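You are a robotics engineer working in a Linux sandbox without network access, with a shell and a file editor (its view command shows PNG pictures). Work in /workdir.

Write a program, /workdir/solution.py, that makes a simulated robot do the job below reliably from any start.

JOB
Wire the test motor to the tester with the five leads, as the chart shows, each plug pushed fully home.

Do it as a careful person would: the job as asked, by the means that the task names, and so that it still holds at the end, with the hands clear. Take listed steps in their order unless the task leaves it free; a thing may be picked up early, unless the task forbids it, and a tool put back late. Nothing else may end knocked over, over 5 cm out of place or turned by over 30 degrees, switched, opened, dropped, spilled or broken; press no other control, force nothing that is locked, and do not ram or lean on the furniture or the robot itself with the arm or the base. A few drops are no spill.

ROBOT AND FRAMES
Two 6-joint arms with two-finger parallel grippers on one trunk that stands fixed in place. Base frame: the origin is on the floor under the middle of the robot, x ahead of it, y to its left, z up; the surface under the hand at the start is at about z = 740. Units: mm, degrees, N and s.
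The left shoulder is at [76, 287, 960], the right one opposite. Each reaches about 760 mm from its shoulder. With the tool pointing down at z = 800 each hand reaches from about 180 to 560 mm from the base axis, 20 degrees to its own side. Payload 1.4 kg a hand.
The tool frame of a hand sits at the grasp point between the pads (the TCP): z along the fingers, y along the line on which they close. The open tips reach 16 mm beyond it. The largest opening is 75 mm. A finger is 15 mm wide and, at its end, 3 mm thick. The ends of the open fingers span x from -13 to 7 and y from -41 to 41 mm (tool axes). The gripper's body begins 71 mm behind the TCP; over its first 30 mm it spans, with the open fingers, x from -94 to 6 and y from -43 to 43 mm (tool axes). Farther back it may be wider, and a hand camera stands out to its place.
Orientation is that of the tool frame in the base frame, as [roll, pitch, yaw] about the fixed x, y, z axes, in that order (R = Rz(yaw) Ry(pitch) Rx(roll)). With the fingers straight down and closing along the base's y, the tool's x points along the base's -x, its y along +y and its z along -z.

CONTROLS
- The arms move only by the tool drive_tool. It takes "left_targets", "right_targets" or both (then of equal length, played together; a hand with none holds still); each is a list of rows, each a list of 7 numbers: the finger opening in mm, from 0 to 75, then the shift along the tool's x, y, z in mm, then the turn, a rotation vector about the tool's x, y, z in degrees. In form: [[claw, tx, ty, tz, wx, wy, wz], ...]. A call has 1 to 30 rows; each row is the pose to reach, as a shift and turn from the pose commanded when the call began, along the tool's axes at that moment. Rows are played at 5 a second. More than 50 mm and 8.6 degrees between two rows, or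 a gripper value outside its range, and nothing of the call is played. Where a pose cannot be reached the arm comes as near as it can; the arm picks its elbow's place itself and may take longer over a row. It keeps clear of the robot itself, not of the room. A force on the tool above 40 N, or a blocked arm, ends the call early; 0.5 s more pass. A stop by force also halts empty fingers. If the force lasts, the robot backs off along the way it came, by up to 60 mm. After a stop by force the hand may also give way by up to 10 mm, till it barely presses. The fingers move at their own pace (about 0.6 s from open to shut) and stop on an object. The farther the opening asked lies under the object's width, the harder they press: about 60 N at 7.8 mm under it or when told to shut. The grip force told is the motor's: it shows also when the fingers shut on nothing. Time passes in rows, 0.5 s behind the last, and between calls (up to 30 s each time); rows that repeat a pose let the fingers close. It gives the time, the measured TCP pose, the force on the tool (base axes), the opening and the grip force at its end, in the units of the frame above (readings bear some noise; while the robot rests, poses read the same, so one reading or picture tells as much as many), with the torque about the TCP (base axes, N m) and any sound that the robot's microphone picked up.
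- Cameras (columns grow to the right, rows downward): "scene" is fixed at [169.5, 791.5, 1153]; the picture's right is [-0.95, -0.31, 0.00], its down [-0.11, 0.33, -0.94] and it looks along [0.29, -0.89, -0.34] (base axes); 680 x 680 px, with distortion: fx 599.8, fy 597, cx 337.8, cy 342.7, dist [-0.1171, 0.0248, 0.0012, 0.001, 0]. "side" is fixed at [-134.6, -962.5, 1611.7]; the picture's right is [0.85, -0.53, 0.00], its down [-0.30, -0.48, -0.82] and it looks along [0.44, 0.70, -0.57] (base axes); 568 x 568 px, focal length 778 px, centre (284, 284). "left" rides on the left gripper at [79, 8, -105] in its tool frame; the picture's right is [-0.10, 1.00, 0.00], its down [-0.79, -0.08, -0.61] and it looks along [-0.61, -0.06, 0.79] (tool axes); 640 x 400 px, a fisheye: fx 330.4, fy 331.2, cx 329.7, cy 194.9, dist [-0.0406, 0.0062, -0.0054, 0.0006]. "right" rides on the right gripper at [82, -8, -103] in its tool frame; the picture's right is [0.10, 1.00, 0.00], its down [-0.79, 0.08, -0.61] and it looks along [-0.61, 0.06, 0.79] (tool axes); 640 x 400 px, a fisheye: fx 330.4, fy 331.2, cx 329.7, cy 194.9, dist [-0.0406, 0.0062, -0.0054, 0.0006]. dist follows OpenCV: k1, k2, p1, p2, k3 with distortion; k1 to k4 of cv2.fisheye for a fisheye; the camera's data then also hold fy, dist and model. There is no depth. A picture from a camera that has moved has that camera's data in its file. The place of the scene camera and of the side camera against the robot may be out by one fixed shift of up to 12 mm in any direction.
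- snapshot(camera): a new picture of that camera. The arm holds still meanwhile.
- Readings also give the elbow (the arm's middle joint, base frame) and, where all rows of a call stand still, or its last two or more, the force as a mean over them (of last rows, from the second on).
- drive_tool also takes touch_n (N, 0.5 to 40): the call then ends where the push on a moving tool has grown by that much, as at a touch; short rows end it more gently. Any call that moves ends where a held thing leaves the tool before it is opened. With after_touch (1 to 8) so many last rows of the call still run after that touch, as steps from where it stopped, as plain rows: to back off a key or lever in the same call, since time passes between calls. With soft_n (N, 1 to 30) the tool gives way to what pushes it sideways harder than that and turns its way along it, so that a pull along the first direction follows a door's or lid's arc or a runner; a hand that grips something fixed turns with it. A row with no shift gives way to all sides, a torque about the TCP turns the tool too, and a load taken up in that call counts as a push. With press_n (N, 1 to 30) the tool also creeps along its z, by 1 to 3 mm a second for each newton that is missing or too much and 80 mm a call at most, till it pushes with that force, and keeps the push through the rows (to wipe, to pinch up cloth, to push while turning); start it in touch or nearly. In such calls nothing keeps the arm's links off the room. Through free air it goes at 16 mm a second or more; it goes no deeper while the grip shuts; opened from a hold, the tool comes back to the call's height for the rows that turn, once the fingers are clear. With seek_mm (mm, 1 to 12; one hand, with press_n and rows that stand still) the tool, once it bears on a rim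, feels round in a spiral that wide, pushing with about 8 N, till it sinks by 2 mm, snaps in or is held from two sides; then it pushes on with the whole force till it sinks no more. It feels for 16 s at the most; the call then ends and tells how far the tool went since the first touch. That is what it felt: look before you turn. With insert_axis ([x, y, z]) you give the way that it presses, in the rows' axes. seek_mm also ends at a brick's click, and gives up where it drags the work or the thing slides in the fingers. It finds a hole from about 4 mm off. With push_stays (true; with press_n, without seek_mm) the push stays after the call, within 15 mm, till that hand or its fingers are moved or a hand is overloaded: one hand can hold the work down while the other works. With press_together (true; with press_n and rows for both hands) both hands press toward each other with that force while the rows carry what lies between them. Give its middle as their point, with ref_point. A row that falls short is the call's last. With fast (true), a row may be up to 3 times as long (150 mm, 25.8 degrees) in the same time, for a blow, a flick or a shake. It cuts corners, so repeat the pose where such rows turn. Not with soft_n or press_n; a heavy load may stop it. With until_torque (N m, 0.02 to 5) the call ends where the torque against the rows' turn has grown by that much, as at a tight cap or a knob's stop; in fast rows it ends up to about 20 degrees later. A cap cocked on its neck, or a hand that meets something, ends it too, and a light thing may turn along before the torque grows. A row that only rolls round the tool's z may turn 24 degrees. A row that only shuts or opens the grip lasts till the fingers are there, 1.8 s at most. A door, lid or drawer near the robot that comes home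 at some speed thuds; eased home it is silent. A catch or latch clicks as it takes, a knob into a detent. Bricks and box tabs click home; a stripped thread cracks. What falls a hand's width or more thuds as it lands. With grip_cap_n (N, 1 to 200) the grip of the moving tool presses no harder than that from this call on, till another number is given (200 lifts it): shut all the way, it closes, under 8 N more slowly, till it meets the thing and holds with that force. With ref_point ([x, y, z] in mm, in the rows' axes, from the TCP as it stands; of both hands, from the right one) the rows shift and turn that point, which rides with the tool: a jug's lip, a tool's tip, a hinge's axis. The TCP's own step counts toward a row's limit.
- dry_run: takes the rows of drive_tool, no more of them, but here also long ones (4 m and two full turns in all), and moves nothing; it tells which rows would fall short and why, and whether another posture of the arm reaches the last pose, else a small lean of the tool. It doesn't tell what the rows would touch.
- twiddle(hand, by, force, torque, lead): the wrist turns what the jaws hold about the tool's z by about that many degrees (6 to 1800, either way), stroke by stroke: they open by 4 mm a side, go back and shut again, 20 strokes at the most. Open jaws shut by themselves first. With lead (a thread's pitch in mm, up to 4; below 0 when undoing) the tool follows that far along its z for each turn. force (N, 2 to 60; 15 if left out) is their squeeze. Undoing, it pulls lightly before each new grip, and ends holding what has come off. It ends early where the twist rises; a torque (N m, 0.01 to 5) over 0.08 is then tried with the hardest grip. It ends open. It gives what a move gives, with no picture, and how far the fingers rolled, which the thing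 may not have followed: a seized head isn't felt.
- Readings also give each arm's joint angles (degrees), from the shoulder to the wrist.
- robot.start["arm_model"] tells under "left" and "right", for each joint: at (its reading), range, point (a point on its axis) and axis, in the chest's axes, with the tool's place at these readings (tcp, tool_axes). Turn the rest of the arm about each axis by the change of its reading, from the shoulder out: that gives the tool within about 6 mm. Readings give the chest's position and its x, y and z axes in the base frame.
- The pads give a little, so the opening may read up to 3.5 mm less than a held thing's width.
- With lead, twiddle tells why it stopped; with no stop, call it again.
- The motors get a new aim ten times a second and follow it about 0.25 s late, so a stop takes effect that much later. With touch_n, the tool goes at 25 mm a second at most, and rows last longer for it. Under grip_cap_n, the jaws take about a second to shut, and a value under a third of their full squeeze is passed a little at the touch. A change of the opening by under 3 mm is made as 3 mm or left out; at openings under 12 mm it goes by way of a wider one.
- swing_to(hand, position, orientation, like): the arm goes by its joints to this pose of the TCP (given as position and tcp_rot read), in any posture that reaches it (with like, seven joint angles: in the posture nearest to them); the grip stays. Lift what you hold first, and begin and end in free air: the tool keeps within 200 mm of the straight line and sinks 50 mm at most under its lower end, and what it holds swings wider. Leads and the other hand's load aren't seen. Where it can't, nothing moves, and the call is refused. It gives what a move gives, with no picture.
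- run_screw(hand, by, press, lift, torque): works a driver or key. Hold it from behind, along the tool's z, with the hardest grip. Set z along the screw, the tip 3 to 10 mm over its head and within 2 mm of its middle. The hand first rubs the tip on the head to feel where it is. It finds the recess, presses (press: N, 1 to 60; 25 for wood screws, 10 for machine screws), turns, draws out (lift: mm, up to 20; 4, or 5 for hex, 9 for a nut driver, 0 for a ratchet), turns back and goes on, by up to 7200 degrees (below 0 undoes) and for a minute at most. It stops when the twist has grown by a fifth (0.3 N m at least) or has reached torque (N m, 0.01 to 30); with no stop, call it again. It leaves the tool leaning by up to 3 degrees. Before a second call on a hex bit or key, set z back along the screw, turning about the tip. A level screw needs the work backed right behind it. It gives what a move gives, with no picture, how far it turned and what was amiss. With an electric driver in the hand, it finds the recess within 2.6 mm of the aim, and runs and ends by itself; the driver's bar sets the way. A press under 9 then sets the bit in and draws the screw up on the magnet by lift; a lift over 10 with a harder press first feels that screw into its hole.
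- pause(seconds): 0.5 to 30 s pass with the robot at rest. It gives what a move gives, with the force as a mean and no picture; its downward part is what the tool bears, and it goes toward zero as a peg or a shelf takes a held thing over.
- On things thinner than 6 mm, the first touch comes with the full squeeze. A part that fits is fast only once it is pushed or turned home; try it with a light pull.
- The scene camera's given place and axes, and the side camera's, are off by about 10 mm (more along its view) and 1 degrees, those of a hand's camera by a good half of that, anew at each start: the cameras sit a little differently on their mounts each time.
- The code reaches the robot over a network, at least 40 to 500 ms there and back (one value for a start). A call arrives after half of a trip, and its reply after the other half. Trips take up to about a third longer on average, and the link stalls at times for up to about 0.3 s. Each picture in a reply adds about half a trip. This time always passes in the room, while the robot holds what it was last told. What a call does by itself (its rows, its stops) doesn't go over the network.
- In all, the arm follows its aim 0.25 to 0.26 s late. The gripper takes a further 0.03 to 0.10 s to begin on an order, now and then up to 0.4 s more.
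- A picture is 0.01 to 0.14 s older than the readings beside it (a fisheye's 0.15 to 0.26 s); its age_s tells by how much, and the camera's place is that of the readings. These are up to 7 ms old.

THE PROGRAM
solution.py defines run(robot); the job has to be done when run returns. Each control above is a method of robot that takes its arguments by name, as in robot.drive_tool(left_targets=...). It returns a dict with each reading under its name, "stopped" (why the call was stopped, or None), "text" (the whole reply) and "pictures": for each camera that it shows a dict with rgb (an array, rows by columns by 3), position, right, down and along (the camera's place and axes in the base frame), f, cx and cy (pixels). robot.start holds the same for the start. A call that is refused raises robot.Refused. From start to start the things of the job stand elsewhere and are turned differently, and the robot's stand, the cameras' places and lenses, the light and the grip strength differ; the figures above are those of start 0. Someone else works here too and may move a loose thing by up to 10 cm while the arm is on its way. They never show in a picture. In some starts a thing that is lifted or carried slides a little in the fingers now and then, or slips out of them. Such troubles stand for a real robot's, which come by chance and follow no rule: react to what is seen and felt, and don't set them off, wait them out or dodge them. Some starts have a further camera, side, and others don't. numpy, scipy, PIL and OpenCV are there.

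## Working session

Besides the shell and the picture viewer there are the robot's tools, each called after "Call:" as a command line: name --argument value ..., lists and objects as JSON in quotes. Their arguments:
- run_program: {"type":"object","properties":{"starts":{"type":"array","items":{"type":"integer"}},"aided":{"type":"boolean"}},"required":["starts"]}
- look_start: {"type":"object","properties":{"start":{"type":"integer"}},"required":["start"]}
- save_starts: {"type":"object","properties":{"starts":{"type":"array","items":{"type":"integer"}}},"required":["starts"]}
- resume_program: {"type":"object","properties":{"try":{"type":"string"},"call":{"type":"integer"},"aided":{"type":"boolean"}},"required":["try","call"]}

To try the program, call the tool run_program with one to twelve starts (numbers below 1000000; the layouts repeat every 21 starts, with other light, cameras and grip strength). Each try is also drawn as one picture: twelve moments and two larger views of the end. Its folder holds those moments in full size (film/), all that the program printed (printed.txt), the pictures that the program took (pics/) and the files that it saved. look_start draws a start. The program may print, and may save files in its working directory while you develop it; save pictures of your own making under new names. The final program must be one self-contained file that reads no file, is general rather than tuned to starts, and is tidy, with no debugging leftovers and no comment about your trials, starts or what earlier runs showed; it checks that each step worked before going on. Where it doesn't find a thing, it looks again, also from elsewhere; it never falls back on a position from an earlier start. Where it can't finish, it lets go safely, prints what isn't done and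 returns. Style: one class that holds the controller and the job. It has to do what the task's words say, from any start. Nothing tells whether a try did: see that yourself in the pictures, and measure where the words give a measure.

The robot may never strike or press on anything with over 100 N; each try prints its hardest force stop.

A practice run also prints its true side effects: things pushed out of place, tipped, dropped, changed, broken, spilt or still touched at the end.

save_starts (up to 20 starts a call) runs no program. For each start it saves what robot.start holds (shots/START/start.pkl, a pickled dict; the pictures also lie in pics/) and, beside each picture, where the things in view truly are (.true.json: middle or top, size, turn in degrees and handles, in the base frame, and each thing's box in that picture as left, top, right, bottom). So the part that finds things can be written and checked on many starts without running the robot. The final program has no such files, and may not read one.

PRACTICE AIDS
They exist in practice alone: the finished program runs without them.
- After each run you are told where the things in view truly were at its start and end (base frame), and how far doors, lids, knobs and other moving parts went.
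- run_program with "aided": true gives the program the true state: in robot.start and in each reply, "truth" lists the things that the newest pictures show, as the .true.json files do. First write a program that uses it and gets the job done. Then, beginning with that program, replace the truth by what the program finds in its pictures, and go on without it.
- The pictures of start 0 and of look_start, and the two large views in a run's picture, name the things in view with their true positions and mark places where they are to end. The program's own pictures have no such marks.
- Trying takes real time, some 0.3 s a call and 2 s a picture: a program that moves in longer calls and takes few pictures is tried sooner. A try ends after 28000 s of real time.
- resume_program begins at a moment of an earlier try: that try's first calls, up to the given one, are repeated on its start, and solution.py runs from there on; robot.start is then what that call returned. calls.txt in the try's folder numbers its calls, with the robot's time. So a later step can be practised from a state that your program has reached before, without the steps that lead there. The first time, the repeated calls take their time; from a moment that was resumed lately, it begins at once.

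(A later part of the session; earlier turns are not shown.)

```bash
cd /workdir && cat dev/core.py
```

```text
"""Wire the test motor to the tester with five banana leads, guided by the hand cameras."""
import itertools
from collections import Counter
from types import SimpleNamespace

import cv2
import numpy as np
from scipy.optimize import least_squares, linear_sum_assignment
from scipy.spatial.transform import Rotation


class Unfinished(Exception):
    """The job cannot go on."""


class Wiring:
    HANDS = ("left", "right")
    PANELS = ("tester", "motor")
    JOINTS = [0, 1, 3, 4, 5, 6]
    STIFFNESS = np.radians([80, 80, 80, 10, 10, 10]) * 1000  # N mm per degree
    FRICTION = np.array([0.3, 0.8, 0.6, 0.5, 0.55, 0.5])  # degrees that each joint trails its command
    UP = np.array([0.0, 0.0, 1.0])
    TABLE = 740.0
    SOCKET_Z = TABLE + 45.0
    STAND_EDGE = 178.0
    BRINK = 228.0  # plugs this far before the sockets lie close to the bench's edge
    PITCH, RING, HOLE, LABEL_RISE = 45.0, 7.0, 2.1, 22.0
    LABEL_WIDTH = {"tester": 22, "motor": 11}
    RADIUS, HALF, PIN = 6.5, 15.0, 16.0
    LYING_Z = TABLE + RADIUS
    FINGERTIP = np.array([6.5, 0.0, 16.0])
    TILT, HOVER = 38.0, 30.0
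    TOUCH = 2.5  # how far above a grasp pose the hand reads when the bench bears it
    # The bulk behind each row of sockets, as boxes from the middle socket.
    BOXES = {"tester": [((0, -125, -45), (200, 125, 75))],
             "motor": [((0, -115, -45), (200, 115, 40)), ((35, -90, -45), (200, 110, 95))]}
    GRIP_GAP = 10.0, 13.0
    # Viewpoints over the bench: offset from a panel, tilt of the hand, finger gap.
    OVERVIEWS = [((-190, 140, 175), 0, 0), ((-110, 90, 165), 5, 0), ((-200, 60, 125), -14, 75), ((-150, 270, 165), 0, 75),
                 ((-120, -20, 150), 12, 75), ((-230, 200, 150), 0, 0)]
    # Where the pin feels for the hole, sideways and upwards from where it is seen.
    PROBES = [(0, 0), (0, -2), (0, 2), (2, 0), (-2, 0), (0, -4), (0, 4)]
    BENCH_RGB = np.array([112.0, 132.5, 105.0])
    # Per colour: hue range, least saturation, and the RGB mix that brings out its outline.
    COLOURS = {"brown": (13, 31, 0.38, (1, -1, 0)), "red": (-12, 11, 0.48, (1, -1, 0)),
               "yellow": (35, 70, 0.40, (0.5, 0.5, -1)), "green": (104, 138, 0.34, (-0.5, 1, -0.5)),
               "blue": (200, 240, 0.38, (-0.5, -0.5, 1))}

    def __init__(self, robot):
        self.robot = robot
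        self.state = robot.start
        self.model = robot.start["arm_model"]
        self.aim = {h: self.reading(h) for h in self.HANDS}
        self.opening = {h: 75.0 for h in self.HANDS}
        self.offsets = {h: np.zeros(6) for h in self.HANDS}
        self.mount, self.gain, self.panels, self.labels, self.filled = {}, {}, {}, {}, {}
        self.biases, self.stand_edge, self.snapped = {}, self.STAND_EDGE, False
        self.chart, self.clutter, self.phantoms, self.failures = {}, {}, [], Counter()
        for h in self.HANDS:
            picture = robot.start["pictures"][h]
            R, p = self.reading(h)
            axes = Rotation.from_matrix(np.array([picture[k] for k in ("right", "down", "along")]).T)
            self.mount[h] = R.T @ axes.as_matrix(), R.T @ (picture["position"] - p)
            self.gain[h] = np.ones(3)

    # ------------------------------------------------------------------ geometry

    @staticmethod
    def turn(degrees):
        return cv2.Rodrigues(np.radians(np.asarray(degrees, float)))[0]

    @staticmethod
    def turned(R):
        return Rotation.from_matrix(R).as_rotvec(degrees=True)

    @staticmethod
    def unit(v):
        return v / np.linalg.norm(v, axis=-1, keepdims=True)

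    def frame(self, yaw, pitch=0.0, roll=0.0):
        """Axes whose x points along a heading, raised by pitch."""
        return self.turn([0, 0, yaw]) @ self.turn([0, -pitch, 0]) @ self.turn([roll, 0, 0])

    def tool(self, yaw, tilt, roll=0.0):
        """Fingers down, then leant towards the heading by tilt and rolled about the heading."""
        return self.frame(yaw, 0, roll) @ self.turn([0, -tilt, 0]) @ np.diag([-1.0, 1.0, -1.0])

    def shifted(self, pose, twist):
        return self.turn(twist[3:]) @ pose[0], pose[1] + twist[:3]

    def twist(self, start, end):
        return np.r_[end[1] - start[1], self.turned(end[0] @ start[0].T)]

    @staticmethod
    def compose(outer, inner):
        return outer[0] @ inner[0], outer[1] + outer[0] @ inner[1]

    @staticmethod
    def inverse(pose):
        return pose[0].T, -pose[0].T @ pose[1]

    @staticmethod
    def heading(pose):
        return np.degrees(np.arctan2(pose[0][1, 0], pose[0][0, 0]))

    # ------------------------------------------------------------------ arm model

    def joints(self, hand):
        return np.array(self.state[hand + "_joint angles"])[self.JOINTS]

    def chain(self, hand, q):
        """Tool pose and Jacobian (per degree) at the joint angles q."""
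        model = self.model[hand]
        R, t, points, axes = np.eye(3), np.array(self.state["chest position"]), [], []
        for angle, j in zip(q, self.JOINTS):
            point, axis = np.array(model["point"][j]), self.unit(np.array(model["axis"][j]))
            points.append(R @ point + t)
            axes.append(R @ axis)
            step = self.turn(axis * (angle - model["at"][j]))
            R, t = R @ step, t + R @ (point - step @ point)
        tcp = R @ model["tcp"] + t
        jacobian = np.c_[np.radians(np.cross(axes, tcp - points)), axes].T
        return (R @ np.array(model["tool_axes"]).T, tcp), jacobian

    def solve(self, hand, pose):
        """Joint angles for a pose, and the degrees left to the nearest joint limit."""
        low, high = np.array(self.model[hand]["range"])[self.JOINTS].T
        side = 1 if hand == "left" else -1
        bearing = np.degrees(np.arctan2(300 - side * pose[1][1], pose[1][0] - 60))
        q = np.array([bearing, 35.0, 105.0, 35.0, 90.0, 0.0])
        weight = np.array([1, 1, 1, 3, 3, 3.0])
        for _ in range(30):
            reached, jacobian = self.chain(hand, q)
            error, jacobian = self.twist(reached, pose) * weight, jacobian * weight[:, None]
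            if np.linalg.norm(error) < 0.3:
                return q, min(np.min(q - low), np.min(high - q), q[2] - 18)
            step = np.linalg.solve(jacobian.T @ jacobian + 0.02 * np.eye(6), jacobian.T @ error)
            q += step * min(1, 30 / np.abs(step).max())
        return q, -90.0

    def reading(self, hand):
        R = Rotation.from_euler("xyz", self.state[hand + "_tcp_rot"], degrees=True).as_matrix()
        return R, np.array(self.state[hand + "_position"], float)

    def pose(self, hand):
        """Where the tool is, with the joints' calibrated offsets added to the reading."""
        return self.shifted(self.reading(hand), self.chain(hand, self.joints(hand))[1] @ self.offsets[hand])

    # ------------------------------------------------------------------ pictures

    def look(self, hand):
        return self.view(hand, self.robot.snapshot(camera=hand)["pictures"][hand])

    def view(self, hand, picture):
        rgb = cv2.GaussianBlur(picture["rgb"].astype(np.float32), (0, 0), 0.7) * self.gain[hand]
        view = SimpleNamespace(hand=hand, rgb=rgb.astype(np.float32), tool=self.pose(hand),
                               reading=self.reading(hand), jacobian=self.chain(hand, self.joints(hand))[1],
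                               gap=self.state[hand + "_finger_gap"], dist=picture["dist"], marks={},
                               focal=np.array([picture["f"], picture["fy"]]),
                               centre=np.array([picture["cx"], picture["cy"]]))
        view.grey = np.log(view.rgb.mean(axis=2) + 12)
        return view

    def camera(self, view):
        (R, p), (Rc, pc) = view.tool, self.mount[view.hand]
        return R @ Rc, p + R @ pc

    @staticmethod
    def bend(view, angle):
        return 1 + sum(k * angle ** (2 * n + 2) for n, k in enumerate(view.dist))

    def project(self, view, points):
        R, p = self.camera(view)
        local = (points - p) @ R
        off = np.hypot(local[..., :1], local[..., 1:2]) + 1e-9
        angle = np.minimum(np.arctan2(off, local[..., 2:]), 1.5)
        return view.centre + view.focal * local[..., :2] / off * angle * self.bend(view, angle)

    def rays(self, view, pixels):
        flat = (pixels - view.centre) / view.focal
        off = angle = np.linalg.norm(flat, axis=-1, keepdims=True) + 1e-9
        for _ in range(6):
            angle = off / self.bend(view, angle)
        return np.concatenate([flat / off * np.sin(angle), np.cos(angle)], axis=-1) @ self.camera(view)[0].T

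    def on_level(self, view, pixels, z):
        origin, rays = self.camera(view)[1], self.rays(view, pixels)
        return origin + rays * (z - origin[2]) / np.minimum(rays[..., 2:], -0.02)

    @staticmethod
    def sample(image, pixels, outside=0.0):
        grid = pixels.reshape(-1, pixels.shape[-2], 2).astype(np.float32)
        values = cv2.remap(image, grid, None, cv2.INTER_LINEAR, borderValue=[outside] * 4)
        return values.reshape(pixels.shape[:-1] + image.shape[2:])

    def balance(self, view):
        """Set the camera's colour gains so that the bench top shows its known colour."""
        hue, saturation, value = cv2.split(cv2.cvtColor(view.rgb, cv2.COLOR_RGB2HSV))
        bench = (hue > 70) & (hue < 170) & (saturation > 0.12) & (value > 60) & (value < 220)
        seen = np.median(view.rgb[bench], axis=0)
        change = self.BENCH_RGB / seen * seen.sum() / self.BENCH_RGB.sum()
        self.gain[view.hand] = self.gain[view.hand] * change
        view.rgb = (view.rgb * change).astype(np.float32)

    def mask(self, rgb, colour):
        low, high, least, _ = self.COLOURS[colour]
        hue, saturation, value = cv2.split(cv2.cvtColor(rgb, cv2.COLOR_RGB2HSV))
        found = ((hue - low) % 360 < high - low) & (saturation > least) & (value * saturation > 17)
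        return found.astype(np.float32)

    def edges(self, image, pixels, normals, reach):
        """Along each normal: where the image falls (or its colour changes) most steeply, and by how much per pixel."""
        steps = np.arange(-reach - 1.5, reach + 1.6, 0.5)
        profile = self.sample(image, pixels[:, None] + normals[:, None] * steps[:, None], np.nan)
        fall = np.nan_to_num(profile[:, :-2] - profile[:, 2:])
        fall = fall if image.ndim == 2 else np.linalg.norm(fall, axis=2)
        steps = steps[1:-1]
        liking = np.exp(-0.5 * (steps / (reach + 0.5)) ** 2)
        peak = 2 + np.argmax((fall * liking)[:, 2:-2], axis=1)
        window = peak[:, None] + np.arange(-2, 3)
        near = np.take_along_axis(fall, window, axis=1)
        weight = np.maximum(near - 0.6 * near[:, 2:3], 0) + 1e-9
        return (weight * steps[window]).sum(axis=1) / weight.sum(axis=1), near[:, 2]

    def fit(self, view, outline, sigma, reaches):
        """Adjust a model until its outline lies on the picture's edges.

        outline(x) gives a function from parameters to 3D points, and per point: a point just
        outside the outline, a step along it, the image to search and the least fall that counts.
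        Returns the parameters and which points found their edge."""
        x = np.zeros(len(sigma))
        for reach in reaches:
            place, beyond, along, image, least = outline(x)
            points = place(x)
            pixels = self.project(view, points)
            normals = self.unit(self.project(view, points + along) - pixels)[:, ::-1] * [1, -1]
            normals *= np.sign(np.sum((self.project(view, beyond) - pixels) * normals, axis=1))[:, None]
            shift, fall = self.edges(image, pixels, normals, reach)
            seen = fall > (least(pixels + normals * shift[:, None], normals) if callable(least) else least)
            slopes = np.array([np.sum((self.project(view, place(x + 0.01 * s * e)) - pixels) * normals, axis=1)
                               for s, e in zip(sigma, np.eye(len(x)))]).T * 100
            step = np.zeros(len(x))
            for _ in range(6):
                miss = shift - slopes @ step
                weight = seen / (1 + (miss / (0.3 * reach)) ** 2)
                step = np.linalg.solve((slopes.T * weight) @ slopes + np.eye(len(x)),
                                       (slopes.T * weight) @ shift - x / sigma)
            x = x + step * sigma
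        return x, seen & (np.abs(miss) < 1.0)

    # ------------------------------------------------------------------ fingers

    def calibrate_mount(self, view):
        """Correct the camera's place on the hand from the outline of the open fingers."""
        R, p = view.tool
        lines = [((6.5, 3, 14), (6.5, 8, -13), (0, 1, 0)), ((6.5, 8, -13), (6.5, 17, -35), (0, 1, 0)),
                 ((-6.3, 0, 14), (-35, 0, -19), (0, -1, 0)), ((6.5, 0.5, 16), (6.5, 2.5, 16), (0, 0, 1))]
        points, beyond, along = [], [], []
        for side in (1, -1):
            for (a, b, out), count in zip(lines, (14, 10, 18, 5)):
                line = np.linspace(a, b, count) + [0, view.gap / 2, 0]
                points.append(line * [1, side, 1])
                beyond.append((line + out) * [1, side, 1])
                along.append(np.tile(np.subtract(b, a) * [1, side, 1] * 0.02, (count, 1)))
        points, beyond, along = (np.vstack(v) @ R.T for v in (points, beyond, along))
        Rc = self.camera(view)[0]
        span = np.arange(-16, 16.1, 1.0)
        shifts = np.stack(np.meshgrid(span, span, span[::4]), axis=-1).reshape(-1, 1, 3) @ Rc.T
        outward = beyond - points
        contrast = [self.sample(view.grey, self.project(view, p + shifts + points + outward * s)) for s in (1, -1)]
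        start = p + shifts[np.argmax(np.clip(contrast[0] - contrast[1], -0.2, 0.5).sum(axis=1)), 0]
        x, found = self.fit(view, lambda x: (lambda y: start + y + points, start + x + beyond, along, -view.grey, 0.05),
                            np.full(3, 5.0), (4, 3, 2, 2))
        if found.mean() > 0.55:
            self.mount[view.hand] = self.mount[view.hand][0], self.mount[view.hand][1] - R.T @ (start + x - p)
        return found.mean()

    # ------------------------------------------------------------------ plugs

    def silhouette(self, eye):
        """Edges of a plug's body as seen from eye, in the plug's axes: points, points beyond them, steps along them."""
        facing = np.arctan2(eye[2], eye[1])
        limb = np.arccos(self.RADIUS / max(np.hypot(eye[1], eye[2]), self.RADIUS + 0.1))
        rows = []
        for angle in (facing - limb, facing + limb):
            radial = np.array([0, np.cos(angle), np.sin(angle)])
            rows += [([s, 0, 0] + self.RADIUS * radial, radial, [0.3, 0, 0]) for s in np.linspace(-14, 14, 12)]
        for sign in (-1, 1):
            end_seen = sign * eye[0] > self.HALF
            for angle in np.radians(np.arange(5, 360, 10)):
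                radial = np.array([0, np.cos(facing + angle), np.sin(facing + angle)])
                near_side = np.cos(angle) > np.cos(limb)
                if near_side != end_seen or (end_seen and abs(self.unit(eye)[0]) > 0.8):
< truncated lines 294-401 >
...h):
        R0, p0 = self.aim[hand]
        return {hand + "_targets": [[float(self.opening[hand]), *(R0.T @ (p - p0)).tolist(), *self.turned(R0.T @ R).tolist()]
                                    for R, p in path]}

    def drive(self, hand, path, **options):
        """Play a list of commanded poses; tells whether the arm got through them."""
        for first in range(0, len(path), 30):
            part = path[first:first + 30]
            self.state = self.robot.drive_tool(**self.rows(hand, part), **options)
            self.aim[hand] = part[-1]
            self.snapped |= "snap" in str(self.state.get("heard"))
            if self.state["stopped"] or "out of reach" in self.state["text"]:
                self.note("STOP", hand, self.state["stopped"], [v for k, v in self.state.items() if "out of reach" in k])
                self.aim[hand] = self.reading(hand)
                return False
        return True

    def line(self, start, end, step=45.0):
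        twist = self.twist(start, end)
        count = int(max(np.linalg.norm(twist[:3]) / step, np.linalg.norm(twist[3:]) / 8.0)) + 1
        return [self.shifted(start, twist * k / count) for k in range(1, count + 1)]

    def moved(self, hand, turns):
        """The pose that the hand would read with its joints turned from where they are."""
        q = self.joints(hand)
        return self.shifted(self.reading(hand), self.twist(self.chain(hand, q)[0], self.chain(hand, q + turns)[0]))

    def turns(self, hand, pose):
        """The joint turns that lead from the hand's reading to a nearby pose."""
        turns = np.zeros(6)
        for _ in range(4):
            jacobian = self.chain(hand, self.joints(hand) + turns)[1]
            step = np.linalg.solve(jacobian.T @ jacobian + 1e-4 * np.eye(6), jacobian.T @ self.twist(self.moved(hand, turns), pose))
            turns += step * min(1, 15 / (np.abs(step).max() + 1e-9))
        return turns

    def turns_to(self, hand, pose):
        """The joint turns that take the tool to a nearby true pose."""
        return self.turns(hand, self.shifted(pose, -self.twist(self.reading(hand), self.pose(hand))))

    def glide(self, hand, end, step, **options):
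        """Command a straight line and let the arm come to rest."""
        return self.drive(hand, self.line(self.aim[hand], end, step) + [end] * 2, **options)

    def ease(self, hand, pose, step=8.0, **options):
        """Go straight to a nearby true pose, commanding as much more as the joints' friction holds back."""
        turns = self.turns_to(hand, pose)
        return self.glide(hand, self.moved(hand, turns + np.clip(turns / 0.3, -1, 1) * self.FRICTION), step, **options)

    def travel(self, hand, goal, held=None):
        """Swing the arm by its joints to a true pose, over whatever stands in the way."""
        start, gap = self.pose(hand), max(self.opening[hand], self.state[hand + "_finger_gap"])
        first, last = self.joints(hand) + self.offsets[hand], self.solve(hand, goal)[0]
        needed, best = min(8, self.clearance([start, goal], gap, held).min() - 2), (-np.inf, None)
        far = np.linalg.norm((goal[1] - start[1])[:2]) > 40 or np.linalg.norm(self.twist(start, goal)[3:]) > 30
        for height, back in itertools.product((0, 85, 120, 160, 200)[int(far):], (0, 35)):
            corners = [first]
            for R, p in (start, goal):
                rise = self.TABLE + height - (p + R @ self.FINGERTIP)[2]
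                q, margin = self.solve(hand, (R, p + [-back * (p[0] > self.front() - 100), 0, max(rise, 0)]))
                corners += [q] if margin > 2 and (rise > 0 or back) else []
            path = self.joint_path(hand, corners + [last], 22 if held else 36)
            poses = [self.chain(hand, q)[0] for q in path]
            tips = [(p + R @ self.FINGERTIP)[2] - self.TABLE for R, p in poses]
            room = min(self.clearance(poses, gap, held).min(), needed + min(tips) + 3 - min(tips[0], tips[-1], 45))
            best = max(best, (room, path), key=lambda option: option[0])
            if room >= needed:
                break
        self.note("travel", hand, len(best[1]), "room %.0f need %.0f" % (best[0], needed), height, back, only=best[0] < needed)
        poses = [self.chain(hand, q - self.offsets[hand])[0] for q in best[1]]
        lag, rows = self.twist(poses[0], self.aim[hand]), [self.aim[hand]]
        for share, pose in zip(np.linspace(1, 0, len(poses))[1:], poses[1:]):
            rows += self.line(rows[-1], self.shifted(pose, lag * share))
        return self.drive(hand, rows[1:] + rows[-1:] * 3)

    def joint_path(self, hand, corners, step):
        path = corners[:1]
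        for a, b in zip(corners, corners[1:]):
            twist = np.abs(self.chain(hand, (a + b) / 2)[1] @ (b - a))
            count = int(max(np.linalg.norm(twist[:3]) / step, np.linalg.norm(twist[3:]) / 6)) + 1
            path += list(np.linspace(a, b, count + 1)[1:])
        return path

    def grip(self, hand, opening):
        self.opening[hand] = opening
        self.drive(hand, [self.aim[hand]] * 3)

    def realign(self, hand):
        """Command the pose that the hand reads: relative moves let the commanded pose stray from the one on record."""
        pose, position, orientation = self.reading(hand), self.state[hand + "_position"], self.state[hand + "_tcp_rot"]
        try:
            self.state = self.robot.swing_to(hand=hand, position=list(position), orientation=list(orientation),
                                             like=list(self.state[hand + "_joint angles"]))
            self.aim[hand] = pose
        except self.robot.Refused:
            self.note("REFUSED realign")

    # ------------------------------------------------------------------ sockets

    def socket(self, panel, index):
        R, p = self.panels[panel]
        return p + R[:, 1] * self.PITCH * (2 - index)

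    def ring_template(self, panel, per_mm):
        half = int(round(10 * per_mm))
        radius = np.hypot(*np.mgrid[-half:half + 1, -half:half + 1]) / per_mm
        levels = (0.2, 1.0, 0.0) if panel == "tester" else (0.0, 0.55, 1.0)
        return np.interp(radius, (self.HOLE - 0.7, self.HOLE + 0.7, self.RING - 0.7, self.RING + 0.7),
                         (levels[0], levels[1], levels[1], levels[2])).astype(np.float32)

    def face(self, pose, width, height, per_mm):
        """Grid of points on an upright face, as someone in front of it sees them."""
        down, right = np.mgrid[-height * per_mm:height * per_mm + 1, -width * per_mm:width * per_mm + 1] / per_mm
        return pose[1] - right[..., None] * pose[0][:, 1] - down[..., None] * pose[0][:, 2]

    def find_panel(self, view, panel):
        """Search a picture for the panel's row of five rings; its rough pose, or None."""
        eye = self.camera(view)[1]
        grid = self.face((np.eye(3), eye + [330, 0, -160]), 420, 130, 1)
        flat = self.sample(view.grey, self.project(view, grid))
        score = np.max([cv2.matchTemplate(cv2.copyMakeBorder(flat, *[len(t) // 2] * 4, cv2.BORDER_REPLICATE), t,
                                          cv2.TM_CCOEFF_NORMED)
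                        for t in (self.ring_template(panel, scale) for scale in (0.75, 0.9, 1.1, 1.35))], axis=0)
        contrast = cv2.dilate(flat, np.ones((17, 17))) - cv2.erode(flat, np.ones((17, 17)))
        peaks = np.argwhere((score == cv2.dilate(score, np.ones((15, 15)))) & (score > 0.5) & (contrast > 0.25))
        peaks = peaks[np.argsort(-score[tuple(peaks.T)])[:60]]
        best = 0.0, None
        for a in peaks:
            for b in peaks:
                rise, length = b - a
                if 110 < length < 290 and abs(rise) < 0.15 * length:
                    gaps = np.linalg.norm((np.linspace(a, b, 5)[:, None] - peaks) * [2, 1], axis=2)
                    total = score[tuple(peaks[gaps.argmin(axis=1)].T)].sum()
                    if gaps.min(axis=1).max() < 0.035 * length and total > best[0]:
                        middle = grid[tuple(peaks[gaps[2].argmin()])]
                        best = total, eye + (middle - eye) * 4 * self.PITCH / np.hypot(rise, length)
        return None if best[0] < 3.2 else (np.eye(3), best[1])

    def past_hand(self, view, plug=None):
        """Where a picture is not hidden by the fingers or a held plug."""
        R, p = view.tool
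        hidden = np.zeros(view.grey.shape, np.uint8)
        tip = [(6.5, 0, 16), (6.5, 3, 16), (-4.5, 0, 16), (-4.5, 3, 16), (6.5, 8, -13), (6.5, 0, -13), (-30, 0, -13)]
        root = [(6.5, 8, -13), (6.5, 0, -13), (-30, 0, -13), (-66, 0, -46), (6.5, 0, -60), (6.5, 28, -60)]
        solids = [p + ((np.array(part) + [0, view.gap / 2, 0]) * [1, side, 1]) @ R.T
                  for part in (tip, root) for side in (1, -1)]
        if plug:
            circle = np.array([[0, np.cos(a), np.sin(a)] for a in np.radians(range(0, 360, 20))])
            for back, front, radius in ((-self.HALF, self.HALF, self.RADIUS), (0, self.HALF + self.PIN, 2)):
                solids.append(plug[1] + np.vstack([circle * radius + [s, 0, 0] for s in (back, front)]) @ plug[0].T)
        for solid in solids:
            cv2.fillConvexPoly(hidden, cv2.convexHull(self.project(view, solid).round().astype(np.int32)), 1)
        return 1 - hidden.astype(np.float32)

    def clear_view(self, view, plug=None):
        """Where a picture can show the panels: no finger, lead or plug in front."""
        plain = np.ptp(view.rgb, axis=2) < 0.4 * view.rgb.max(axis=2) + 14
        return cv2.erode(self.past_hand(view, plug) * plain, np.ones((3, 3)))

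    def mark(self, key):
        """Middle of a socket's ring, (panel, index), or of the label over it, (panel, index, "label")."""
        return self.socket(*key[:2]) + self.UP * self.LABEL_RISE * (len(key) > 2)

    def find_marks(self, view, panel, reach, plug=None):
        """Pixels of a panel's free rings and its labels, searched within reach of where they are expected."""
        clear, scores, grids = self.clear_view(view, plug), {}, {}
        templates = {(panel, index): self.ring_template(panel, 2) for index in range(5) if (panel, index) not in self.filled}
        templates.update({key: label for key, label in self.labels.items() if key[0] == panel})
        for key, template in templates.items():
            rows, columns = np.array(template.shape) // 2
            pixels = self.project(view, self.face((self.panels[panel][0], self.mark(key)),
                                                  reach + columns // 2, reach + rows // 2, 2))
            flat, weight = self.sample(view.grey, pixels), self.sample(clear, pixels)
            flat -= flat.mean()

            def summed(image, kernel):
                return cv2.matchTemplate(image, kernel, cv2.TM_CCORR).astype(float)

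            ones = np.ones_like(template)
            count = summed(weight, ones) + 1e-3
            mean_i, mean_t = summed(weight * flat, ones) / count, summed(weight, template) / count
            var_i = np.maximum(summed(weight * flat ** 2, ones) / count - mean_i ** 2, 0) + 0.05 ** 2
            var_t = np.maximum(summed(weight, template ** 2) / count - mean_t ** 2, 0) + 0.05 ** 2
            match = (summed(weight * flat, template) / count - mean_i * mean_t) / np.sqrt(var_i * var_t)
            enough = template.size * (0.7 if key in self.labels else 0.25)
            scores[key] = (match * np.minimum(count / enough, 1)).astype(np.float32)
            grids[key] = pixels[rows:-rows, columns:-columns].astype(np.float32)
        size = 2 * int(reach / 2 + 2) + 1
        together = sum(np.maximum(cv2.dilate(s, np.ones((size, size))) - 0.4, 0) ** 2 for s in scores.values())
        middle = np.array(np.unravel_index(np.argmax(cv2.GaussianBlur(together, (0, 0), 2)), together.shape))
        near = np.abs(np.moveaxis(np.indices(together.shape), 0, 2) - middle).max(axis=2) <= size // 2 + 1
        near[[0, -1]] = near[:, [0, -1]] = False
        marks = {}
        for key, score in scores.items():
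            r, c = np.unravel_index(np.argmax(np.where(near, score, -1)), score.shape)
            if score[r, c] > 0.68 and score[r, c] >= score[r - 1:r + 2, c - 1:c + 2].max():
                fine = [0.5 * (a - b) / (a + b - 2 * score[r, c] - 1e-9)
                        for a, b in (score[r, [c - 1, c + 1]], score[[r - 1, r + 1], c])]
                marks[key] = self.sample(grids[key], np.array([[[c + fine[0], r + fine[1]]]]))[0, 0]
        return marks

    def sight(self, view, panels, reach, least):
        """Note with a picture the rings that it shows of some panels, for the calibration."""
        for panel in panels:
            rings = self.find_marks(view, panel, reach)
            view.marks = {key: pixel for key, pixel in view.marks.items() if key[0] != panel}
            view.marks.update(rings if len(rings) >= least else {})

    def calibrate_arms(self, views):
        """Find the joints' offsets and the panels' places that explain all sightings of the rings."""

        def misses(x):
            self.offsets = dict(zip(self.HANDS, x[:12].reshape(2, 6)))
            for name, (px, py, yaw) in zip(self.PANELS, x[12:18].reshape(2, 3)):
                self.panels[name] = self.frame(yaw), np.array([px, py, self.SOCKET_Z])
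            result = [x[:12] / np.tile([0.7, 0.7, 0.7, 2, 2, 2], 2), (x - start)[12:18] / 50, x[[14, 17]] / 8, x[18:] / 0.2]
            for view, play in zip(views, x[18:].reshape(-1, 6)):
                view.tool = self.shifted(view.reading, view.jacobian @ (self.offsets[view.hand] + play))
                result.append(self.softened(self.mark_misses(view) / 0.4))
            return np.concatenate(result)

        places = [(*self.panels[name][1][:2], self.heading(self.panels[name])) for name in self.PANELS]
        start = np.r_[self.offsets["left"], self.offsets["right"], np.ravel(places), np.zeros(6 * len(views))]
        misses(least_squares(misses, start, max_nfev=25).x)
        self.stand_edge = self.STAND_EDGE + np.mean([view.tool[1][0] - view.reading[1][0] for view in views])

    def mark_misses(self, view):
        points = np.reshape([self.mark(key) for key in view.marks], (-1, 3))
        return self.project(view, points).ravel() - np.ravel(list(view.marks.values()))

    @staticmethod
    def softened(miss):
        return miss / (1 + (miss / 3) ** 2) ** 0.25

    def locate(self, view, panel, reach, plug=None):
        """Correct a view's tool pose by the panel's marks that it shows; tells whether there were enough of them."""
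        start, sigma = view.tool, np.array([6, 6, 6, 0.7, 0.4, 0.7])
        view.marks = self.find_marks(view, panel, reach, plug and self.compose(view.tool, plug))

        def misses(x):
            view.tool = self.shifted(start, x * sigma)
            return np.r_[x, self.softened(self.mark_misses(view) / 0.3)]

        if len(view.marks) >= 3:
            misses(least_squares(misses, np.zeros(6)).x)
        return len(view.marks) >= 3
```

```bash
cd /workdir && sed -n 292,403p dev/core.py
```

```text
                near_side = np.cos(angle) > np.cos(limb)
                if near_side != end_seen or (end_seen and abs(self.unit(eye)[0]) > 0.8):
                    rows.append(([sign * self.HALF, 0, 0] + (self.RADIUS - 0.2) * radial, radial + [sign * (not near_side or not end_seen), 0, 0],
                                 [0, -0.3 * radial[2], 0.3 * radial[1]]))
        points, outward, along = (np.array(v, float) for v in zip(*rows))
        return points, points + 0.3 * outward, along

    def tint(self, view, colour):
        """An image that is high where a colour shows, in light and in shade."""
        return np.log(view.rgb + 15) @ np.array(self.COLOURS[colour][3], np.float32)

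    def fit_plug(self, view, colour, plug, sigma, reaches=(3, 2, 2)):
        """Refine a plug's pose (x towards the pin, origin amid the body); sigma is for xyz, pitch and yaw.

        Returns the pose and the share of its edges that were found."""
        image = np.dstack([np.log(view.rgb + 15), 2 * self.tint(view, colour)])

        def posed(x):
            return plug[0] @ self.frame(x[4], x[3]), plug[1] + plug[0] @ x[:3]

        def outline(x):
            R, p = posed(x)
            points, beyond, along = self.silhouette(R.T @ (self.camera(view)[1] - p))
            return lambda y: points @ posed(y)[0].T + posed(y)[1], beyond @ R.T + p, along @ R.T, image, 0.07

        x, found = self.fit(view, outline, np.array(sigma, float), reaches)
        return posed(x), found.mean()

    def search_plug(self, view, colour, plug, along, across, up, pitches=(0,), yaws=(0,)):
        """Among poses shifted and turned from a plug's, the one whose edges show best with its colour inside: (score, pose)."""
        image = np.dstack([np.log(view.rgb + 15), self.tint(view, colour)])
        places = plug[1] + np.array(list(itertools.product(along, across, up))) @ plug[0].T
        options = []
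        for pitch, yaw in itertools.product(pitches, yaws):
            R = plug[0] @ self.frame(yaw, pitch)
            points, beyond, step = self.silhouette(R.T @ (self.camera(view)[1] - plug[1]))
            middle, outer, further = (self.project(view, v @ R.T + plug[1]) for v in (points, beyond, points + step))
            normals = self.unit(further - middle)[:, ::-1] * [1, -1]
            normals *= 1.5 * np.sign(np.sum((outer - middle) * normals, axis=1, keepdims=True))
            pixels = self.project(view, places[:, None] + points @ R.T)
            fall = np.nan_to_num(self.sample(image, pixels - normals, np.nan) - self.sample(image, pixels + normals, np.nan))
            score = (np.minimum(np.linalg.norm(fall[..., :3], axis=2), 0.4) + 2 * np.clip(fall[..., 3], -0.2, 0.2)).mean(axis=1)
            options.append((score.max(), (R, places[score.argmax()])))
        return max(options, key=lambda option: option[0])

    def cable_lead(self, view, colour, plug):
        """How much more of a lead's colour shows behind a plug than before it, in square millimetres."""
        R, p = plug
        eye = self.camera(view)[1]
        right = self.unit(np.cross(p - eye, R[:, 0]))
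        down = self.unit(np.cross(p - eye, right))
        disc = np.array([a * right + b * down for a in range(-9, 10) for b in range(-9, 10) if np.hypot(a, b) < 9.5])
        mask = self.mask(view.rgb, colour)
        body = self.project(view, self.silhouette(R.T @ (eye - p))[0] * [1.08, 1.15, 1.15] @ R.T + p)
        cv2.fillConvexPoly(mask, cv2.convexHull(body.round().astype(np.int32)), 0)
        behind, before = (self.sample(mask, self.project(view, p + s * R[:, 0] + disc)).sum() for s in (-31, 31))
        return behind - before

    def likeness(self, view, mask, R, p):
        """How well plugs at the poses R[i], p[i] match a colour mask; 1 is perfect."""
        eye = self.unit(self.camera(view)[1] - p)
        axis = R[..., 0]
        across = self.unit(np.cross(eye, axis))
        stretch = np.abs(np.sum(eye * axis, axis=-1, keepdims=True))
        stretch = np.minimum(stretch / np.sqrt(1.0001 - stretch ** 2), 5) * self.RADIUS

        def share(spots, push=0):
            points = np.stack([p + axis * (s + push * stretch) + across * w for s, w in spots], axis=-2)
            return self.sample(mask, self.project(view, points)).mean(axis=-1)

        body = share([(s, w) for s in (-13, -7, 0, 7, 13) for w in (-4, 0, 4)])
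        flanks = share([(s, w) for s in (-12, -4, 4, 12) for w in (-10, 10)])
        ahead = share([(s, w) for s in (19, 23, 28) for w in (-3, 0, 3)], 1)
        tail = share([(-18, 0), (-21, 0), (-24, 0)], -0.7)
        shoulders = share([(s, w) for s in (-20, -24) for w in (-6.5, 6.5)], -0.7)
        return 0.75 * body + 0.25 * tail - 0.7 * flanks - 0.5 * ahead - 0.25 * shoulders

    def lying_plugs(self, view, colour):
        """Plugs of a colour that lie on the bench, best first, as (likeness, pose)."""
        mask = self.mask(view.rgb, colour)
        solid = cv2.morphologyEx(mask.astype(np.uint8), cv2.MORPH_CLOSE, np.ones((2, 2), np.uint8))
        depth = cv2.distanceTransform(solid, cv2.DIST_L2, 5)
        on_bench = cv2.blur(np.float32(view.rgb[..., 1] > view.rgb[..., 0] + 3), (41, 41)) > 0.25
        rows, columns = np.nonzero((depth > 2.1) & on_bench & (cv2.blur(mask, (71, 71)) < 0.3))
        if not len(rows):
            return []
        spots = self.on_level(view, np.c_[columns, rows], self.LYING_Z)
        distance = np.linalg.norm(spots - self.camera(view)[1], axis=1)
        thick = depth[rows, columns] * distance / view.focal[0]
        keep = (thick > 3.6) & (thick < 11) & (distance < 520)
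        spots, thick = spots[keep], thick[keep]
        headings = np.array([self.frame(yaw) for yaw in range(0, 360, 10)])
        grid = np.array([[a, b, 0] for a in (-12, -8, -4, 0, 4, 8, 12) for b in (-2, 0, 2)], float)
        plugs = []
        while len(spots) and len(plugs) < 10:
            spot = spots[np.argmax(thick)]
            spot = spots[np.linalg.norm(spots - spot, axis=1) < 22].mean(axis=0)
            R = np.repeat(headings, len(grid), axis=0)
            p = spot + np.einsum("hij,gj->hgi", headings, grid).reshape(-1, 3)
            score = self.likeness(view, mask, R, p)
            best = np.argmax(score)
            plugs.append((score[best], (R[best], p[best])))
            keep = np.linalg.norm(spots - spot, axis=1) > 26
            keep[np.argmax(thick)] = False
            spots, thick = spots[keep], thick[keep]
        return sorted((plug for plug in plugs if plug[0] > 0.45), key=lambda plug: -plug[0])

    # ------------------------------------------------------------------ motion

    def rows(self, hand, path):
        R0, p0 = self.aim[hand]
        return {hand + "_targets": [[float(self.opening[hand]), *(R0.T @ (p - p0)).tolist(), *self.turned(R0.T @ R).tolist()]
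```

```bash
cd /workdir && cat dev/p_plan.py dev/p_chart.py
```

```text
    # ------------------------------------------------------------------ planning

    def hull(self, gap):
        """Points on the hand, in tool axes, and the room that each of them needs."""
        edges = [((6.5, 3, 16), (-4.5, 3, 16), -2), ((-4.5, 3, 16), (-13, 3, 6), -1), ((6.5, 6, -2), (6.5, 8, -13), 0),
                 ((-20, 4, -2), (-42, 8, -27), 0), ((-42, 8, -27), (-70, 16, -46), 0), ((6.5, 12, -24), (6.5, 25, -55), 3),
                 ((6.5, 25, -55), (-70, 20, -58), 0)]
        edges = [(np.add(a, [0, gap / 2, 0]), np.add(b, [0, gap / 2, 0]), room) for a, b, room in edges]
        edges += [((6, 43, -71), (-80, 43, -71), 6), ((-94, 43, -71), (-94, 0, -71), 0), ((6, 43, -101), (-94, 43, -101), 6),
                  ((6, 43, -71), (6, 0, -71), 6), ((-44, 0, -120), (-44, 0, -220), 42), ((20, 8, -108), (55, 8, -108), 14),
                  ((79, 8, -105), (79, 0, -105), 22)]
        rows = np.vstack([np.linspace([*a, room], [*b, room], int(np.linalg.norm(np.subtract(a, b)) / 14) + 2)
                          for a, b, room in edges])
        rows = np.vstack([rows, rows * [1, -1, 1, 1]])
        return rows[:, :3], rows[:, 3]

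    def front(self):
        return min((pose[1][0] for pose in self.panels.values()), default=np.inf)

    def obstacles(self):
        """Boxes that the hands keep out of, as (pose, low corner, high corner)."""
        boxes = [((np.eye(3), np.zeros(3)), (-300, -600, 782), (self.stand_edge, 600, 857))]
        for panel, pose in self.panels.items():
            boxes += [(pose, low, high) for low, high in self.BOXES[panel]]
        return boxes + [((self.panels[panel][0], self.socket(panel, index)), (-48, -8, -45), (0, 8, 8))
                        for panel, index in self.filled]

    def clearance(self, poses, gap, held=None):
        """For each tool pose, the room left beyond what the hand and a held plug need."""
        points, room = self.hull(gap)
        if held:
            points = np.vstack([points, held[1] + np.outer([-15, 0, 15, 27], held[0][:, 0])])
            room = np.r_[room, 7, 7, 7, 6]
        world = np.array([points @ R.T + p for R, p in poses])
        distance = np.where(points[:, 2] < -20, world[..., 2] - self.TABLE, np.inf)
        for (R, p), low, high in self.obstacles():
            local = (world - p) @ R
            beyond = np.maximum(low - local, local - high)
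            distance = np.minimum(distance, np.linalg.norm(np.maximum(beyond, 0), axis=-1) + np.minimum(beyond.max(axis=-1), 0))
        return (distance - room).min(axis=1)

    def grasp_pose(self, plug, grasp):
        """Tool pose that has a lying plug between the pads and the fingertips on the bench."""
        R = self.tool(self.heading(plug) + grasp.swivel, grasp.tilt, grasp.roll)
        lowest = min(R[2] @ [x, y, 16] for x in (6.5, -4.5) for y in (9.5, -9.5))
        pad = np.array([1, grasp.slide, (lowest + self.RADIUS - R[2, 0] - R[2, 1] * grasp.slide) / R[2, 2]])
        return R, plug[1] + grasp.along * plug[0][:, 0] - R @ pad

    def grasp_gap(self, grasp):
        skew = np.radians(abs((grasp.swivel + 90) % 180 - 90))
        return 2 * self.RADIUS / np.cos(skew) + 13 * np.tan(skew) + 10

    def crowding(self, colour, pose, gap):
        """How much of the other leads lies where the fingertips come down."""
        R, p = pose
        others = np.vstack([points for name, points in self.clutter.items() if name != colour])
        offsets = others - (p + R @ [1, 0, 13])[:2]
        across = self.unit(R[:2, 1])
        return np.sum((np.abs(offsets @ across) < gap / 2 + 5) & (np.abs(offsets @ [-across[1], across[0]]) < 9))

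    def grasps(self, colour, plug, direct):
        """Ways to take a plug, best first; a direct one holds it ready for its socket."""
        if direct:
            choices = itertools.product((0, 12, -12, 24, -24), [self.TILT], (0, 10, -10), [0], [-7.4])
        else:
            swivels = [flip + skew for flip in (0, 180) for skew in (0, 25, -25, 50, -50)]
            tilts = self.TILT, 15, -10, -30
            choices = [*itertools.product(swivels, tilts, (0, 12, -12, 24, -24), (0, 5, -5), [0]),
                       *itertools.product(swivels, tilts, [0], [0], (8, -8))]
        options = [SimpleNamespace(swivel=s, tilt=t, roll=r, slide=d, along=a) for s, t, r, d, a in choices]
        for grasp in options:
            grasp.gap = self.grasp_gap(grasp)
            pose = self.grasp_pose(plug, grasp)
            grasp.room = self.clearance([pose, self.raised(pose, self.HOVER)], grasp.gap).min()
            grasp.cost = (0.6 * (grasp.gap - 23) + 0.5 * abs(grasp.roll) + abs(grasp.slide) + 0.05 * abs(grasp.tilt - 15)
                          + 0.2 * abs(grasp.along) * (not direct) + 1.5 * max(0, 8 - grasp.room)
                          + 0.4 * self.crowding(colour, pose, grasp.gap))
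        return sorted((grasp for grasp in options if grasp.room > 0), key=lambda grasp: grasp.cost)

    def raised(self, pose, height):
        return pose[0], pose[1] + height * self.UP

    def margin(self, hand, *poses):
        """Degrees left to the nearest joint limit over some true poses."""
        least = 90.0
        for pose in poses:
            least = min(least, self.solve(hand, pose)[1])
            if least < 0:
                break
        return least

    def ready(self):
        """A plug's pose in the tool frame after a direct grasp."""
        F = self.tool(0, self.TILT).T
        return F, self.FINGERTIP + F @ [9.3, 0, 6.0]

    def at_socket(self, key, held, offset, pitch=0.0, yaw=0.0):
        """Tool pose that puts a held plug's tip at an offset from a socket's mouth."""
        R = self.panels[key[0]][0]
        axes = R @ self.frame(yaw, pitch)
        tip = self.socket(*key) + R @ np.asarray(offset, float)
        return self.compose((axes, tip - (self.HALF + self.PIN) * axes[:, 0]), self.inverse(held))

    def socket_margin(self, hand, key):
        return self.margin(hand, *(self.at_socket(key, self.ready(), (depth, 0, 0)) for depth in (25, -25)))

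    def direct_plan(self, colour, plug, key):
        """The hand and grasp that can take a plug straight to a socket, or None."""
        plans, grasps = [], self.grasps(colour, plug, True)
        for hand in self.HANDS:
            spare = self.socket_margin(hand, key)
            for grasp in grasps if spare > 14 else []:
                pose = self.grasp_pose(plug, grasp)
                margin = self.margin(hand, pose, self.raised(pose, self.HOVER))
                if margin > 4:
                    cost = grasp.cost + 0.5 * max(0, 30 - spare) + 0.5 * max(0, 10 - margin)
                    plans.append(SimpleNamespace(hand=hand, grasp=grasp, spot=None, cost=cost))
                    break
        return min(plans, key=lambda plan: plan.cost, default=None)

    def free_spots(self, colour, plug, key, others):
        """Poses on the bench from which a plug could be taken straight to a socket, nearest first."""
        spots, clutter = [], np.vstack([points for name, points in self.clutter.items() if name != colour])
        inward = -np.sign(plug[1][1] - np.mean([pose[1][1] for pose in self.panels.values()]))
        for x, dy, turn in itertools.product(np.arange(self.front() - 90, 250, -20), (0, 30, -30, 60, -60, 100, -100),
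                                             (0, 30, 60, 90)):
            yaw = self.heading(plug) * (1 - turn / max(abs(self.heading(plug)), turn + 1))
            spot = self.frame(yaw), np.array([x, plug[1][1] + inward * dy, self.LYING_Z])
            if x > self.front() - 260 and all(np.linalg.norm(spot[1] - other[1]) > 50 for other in others):
                axis = spot[1][:2] + np.outer([-15, 0, 15], spot[0][:2, 0])
                room = np.linalg.norm(clutter[:, None] - axis, axis=2).min(initial=30)
                spots.append((0.1 * np.linalg.norm(spot[1] - plug[1]) + 0.1 * turn + max(0, 22 - room), spot))
        for _, spot in sorted(spots, key=lambda spot: spot[0]):
            plan = self.direct_plan(colour, spot, key)
            if plan and plan.cost < 11:
                yield spot

    def shift_plan(self, colour, plug, key, others):
        """The hand, grasp and free spot for laying a plug where it can be taken directly, or None."""
        takes = ((hand, grasp) for grasp in self.grasps(colour, plug, False) for hand in self.HANDS
                 if self.margin(hand, *(self.raised(self.grasp_pose(plug, grasp), h) for h in (0, self.HOVER))) > 6)
        takes = list(itertools.islice(takes, 16))
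        skip = (self.failures[key] // 2 * 3) % max(len(takes), 1)
        spots = list(itertools.islice(self.free_spots(colour, plug, key, others), 6 if takes else 0))
        for (hand, grasp), spot in itertools.product(takes[skip:] + takes[:skip], spots):
            pose = self.grasp_pose(spot, grasp)
            if self.clearance([pose], grasp.gap)[0] > 5 and self.margin(hand, pose, self.raised(pose, self.HOVER)) > 3:
                return SimpleNamespace(hand=hand, grasp=grasp, spot=spot)
        return None

    def rake_plan(self, plug):
        """The hand and poses (start, over the plug, end) for drawing a plug out from under the robot's stand, or None."""
        hands = self.HANDS if plug[1][1] > 0 else self.HANDS[::-1]
        for behind, tilt, yaw, hand in itertools.product((20, 15, 10), (-28, -35), (0, 15, -15), hands):
            R, outward = self.tool(yaw, tilt), self.frame(yaw)[:, 0]
            over = R, plug[1] - behind * outward - R @ [-4.5, 0, 16]
            poses = (R, over[1] - 45 * R[:, 2]), over, (R, over[1] + 70 * outward)
            if plug[1][0] < self.stand_edge + 50 and self.clearance(poses, 14).min() > 0 and self.margin(hand, *poses) > 4:
                return hand, poses
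        return None

    # ------------------------------------------------------------------ labels and chart

    def copy_labels(self, view, panel):
        """Keep a flat picture of each label that the view shows whole."""
        for index in range(5):
            key = panel, index, "label"
            pixels = self.project(view, self.face((self.panels[panel][0], self.mark(key)), self.LABEL_WIDTH[panel], 10, 2))
            if key not in self.labels and self.sample(self.clear_view(view), pixels).mean() > 0.85:
                flat = self.sample(view.grey, pixels)
                self.labels[key] = (flat - flat.min()) / np.ptp(flat)

    def lettering(self, ink):
        """A word's ink, stretched to a standard size and scaled for correlation."""
        ink = np.clip((ink - np.median(ink)) / (np.percentile(ink, 97) - np.median(ink)), 0.25, 1).astype(np.float32) - 0.25
        spots = np.moveaxis(np.indices(ink.shape), 0, 2).reshape(-1, 2)[:, ::-1]
        middle = np.average(spots, axis=0, weights=ink.ravel())
        spread = np.sqrt(np.average((spots - middle) ** 2, axis=0, weights=ink.ravel()))
        grid = np.stack(np.meshgrid(np.linspace(-2.2, 2.2, 96), np.linspace(-2.2, 2.2, 24)), axis=-1)
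        word = cv2.GaussianBlur(self.sample(ink, middle + spread * grid), (0, 0), 1.0).ravel()
        return self.unit(word - word.mean())

    def read_chart(self, views):
        """The two sockets of each lead, by matching the chart's words with the panels' labels; or None."""
        middle = np.mean([p for _, p in self.panels.values()], axis=0) + [220, 0, 250]
        grid = self.face((np.eye(3), middle), 400, 220, 1)
        flat = np.full(grid.shape, 255, np.float32)
        for view in views[::-1]:
            pixels = self.project(view, grid)
            clear = self.sample(cv2.erode(self.past_hand(view), np.ones((9, 9))), pixels) > 0.99
            flat[clear] = self.sample(view.rgb, pixels)[clear]
        flat = flat / cv2.blur(cv2.dilate(flat, np.ones((31, 31))), (21, 21)) * 255
        boxes = {}
        for colour in self.COLOURS:
            stats = cv2.connectedComponentsWithStats(self.mask(flat, colour).astype(np.uint8))[2][1:]
            boxes[colour] = [box[:4] for box in stats if 90 < box[2] < 260 and 0.06 < box[3] / box[2] < 0.25]
        if not all(boxes.values()):
            return None
        usual = np.median([box for found in boxes.values() for box in found], axis=0)
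        words = {panel: [] for panel in self.PANELS}
        for found in boxes.values():
            left, top, width, height = min(found, key=lambda box: np.abs(box - usual)[[0, 2]].sum())
            if abs(left - usual[0]) + abs(width - usual[2]) > 0.15 * width:
                return None
            for panel, span in zip(self.PANELS, ((-0.72, -0.03), (1.03, 1.35))):
                grid = np.meshgrid(left + width * np.linspace(*span, 120), top + height / 2 + width * np.linspace(-0.14, 0.09, 40))
                words[panel].append(self.lettering(-self.sample(flat, np.stack(grid, axis=-1), 255).mean(axis=2)))
        sockets = []
        for panel, sign in zip(self.PANELS, (1, -1)):
            labels = [self.lettering(sign * self.labels[panel, index, "label"]) for index in range(5)]
            match = np.array(words[panel]) @ np.array(labels).T
            rows, order = linear_sum_assignment(-match)
            self.match = getattr(self, "match", []) + [match]
            if match[rows, order].min() < 0.6:
                return None
            sockets.append([(panel, int(index)) for index in order])
        return dict(zip(self.COLOURS, zip(*sockets)))
```

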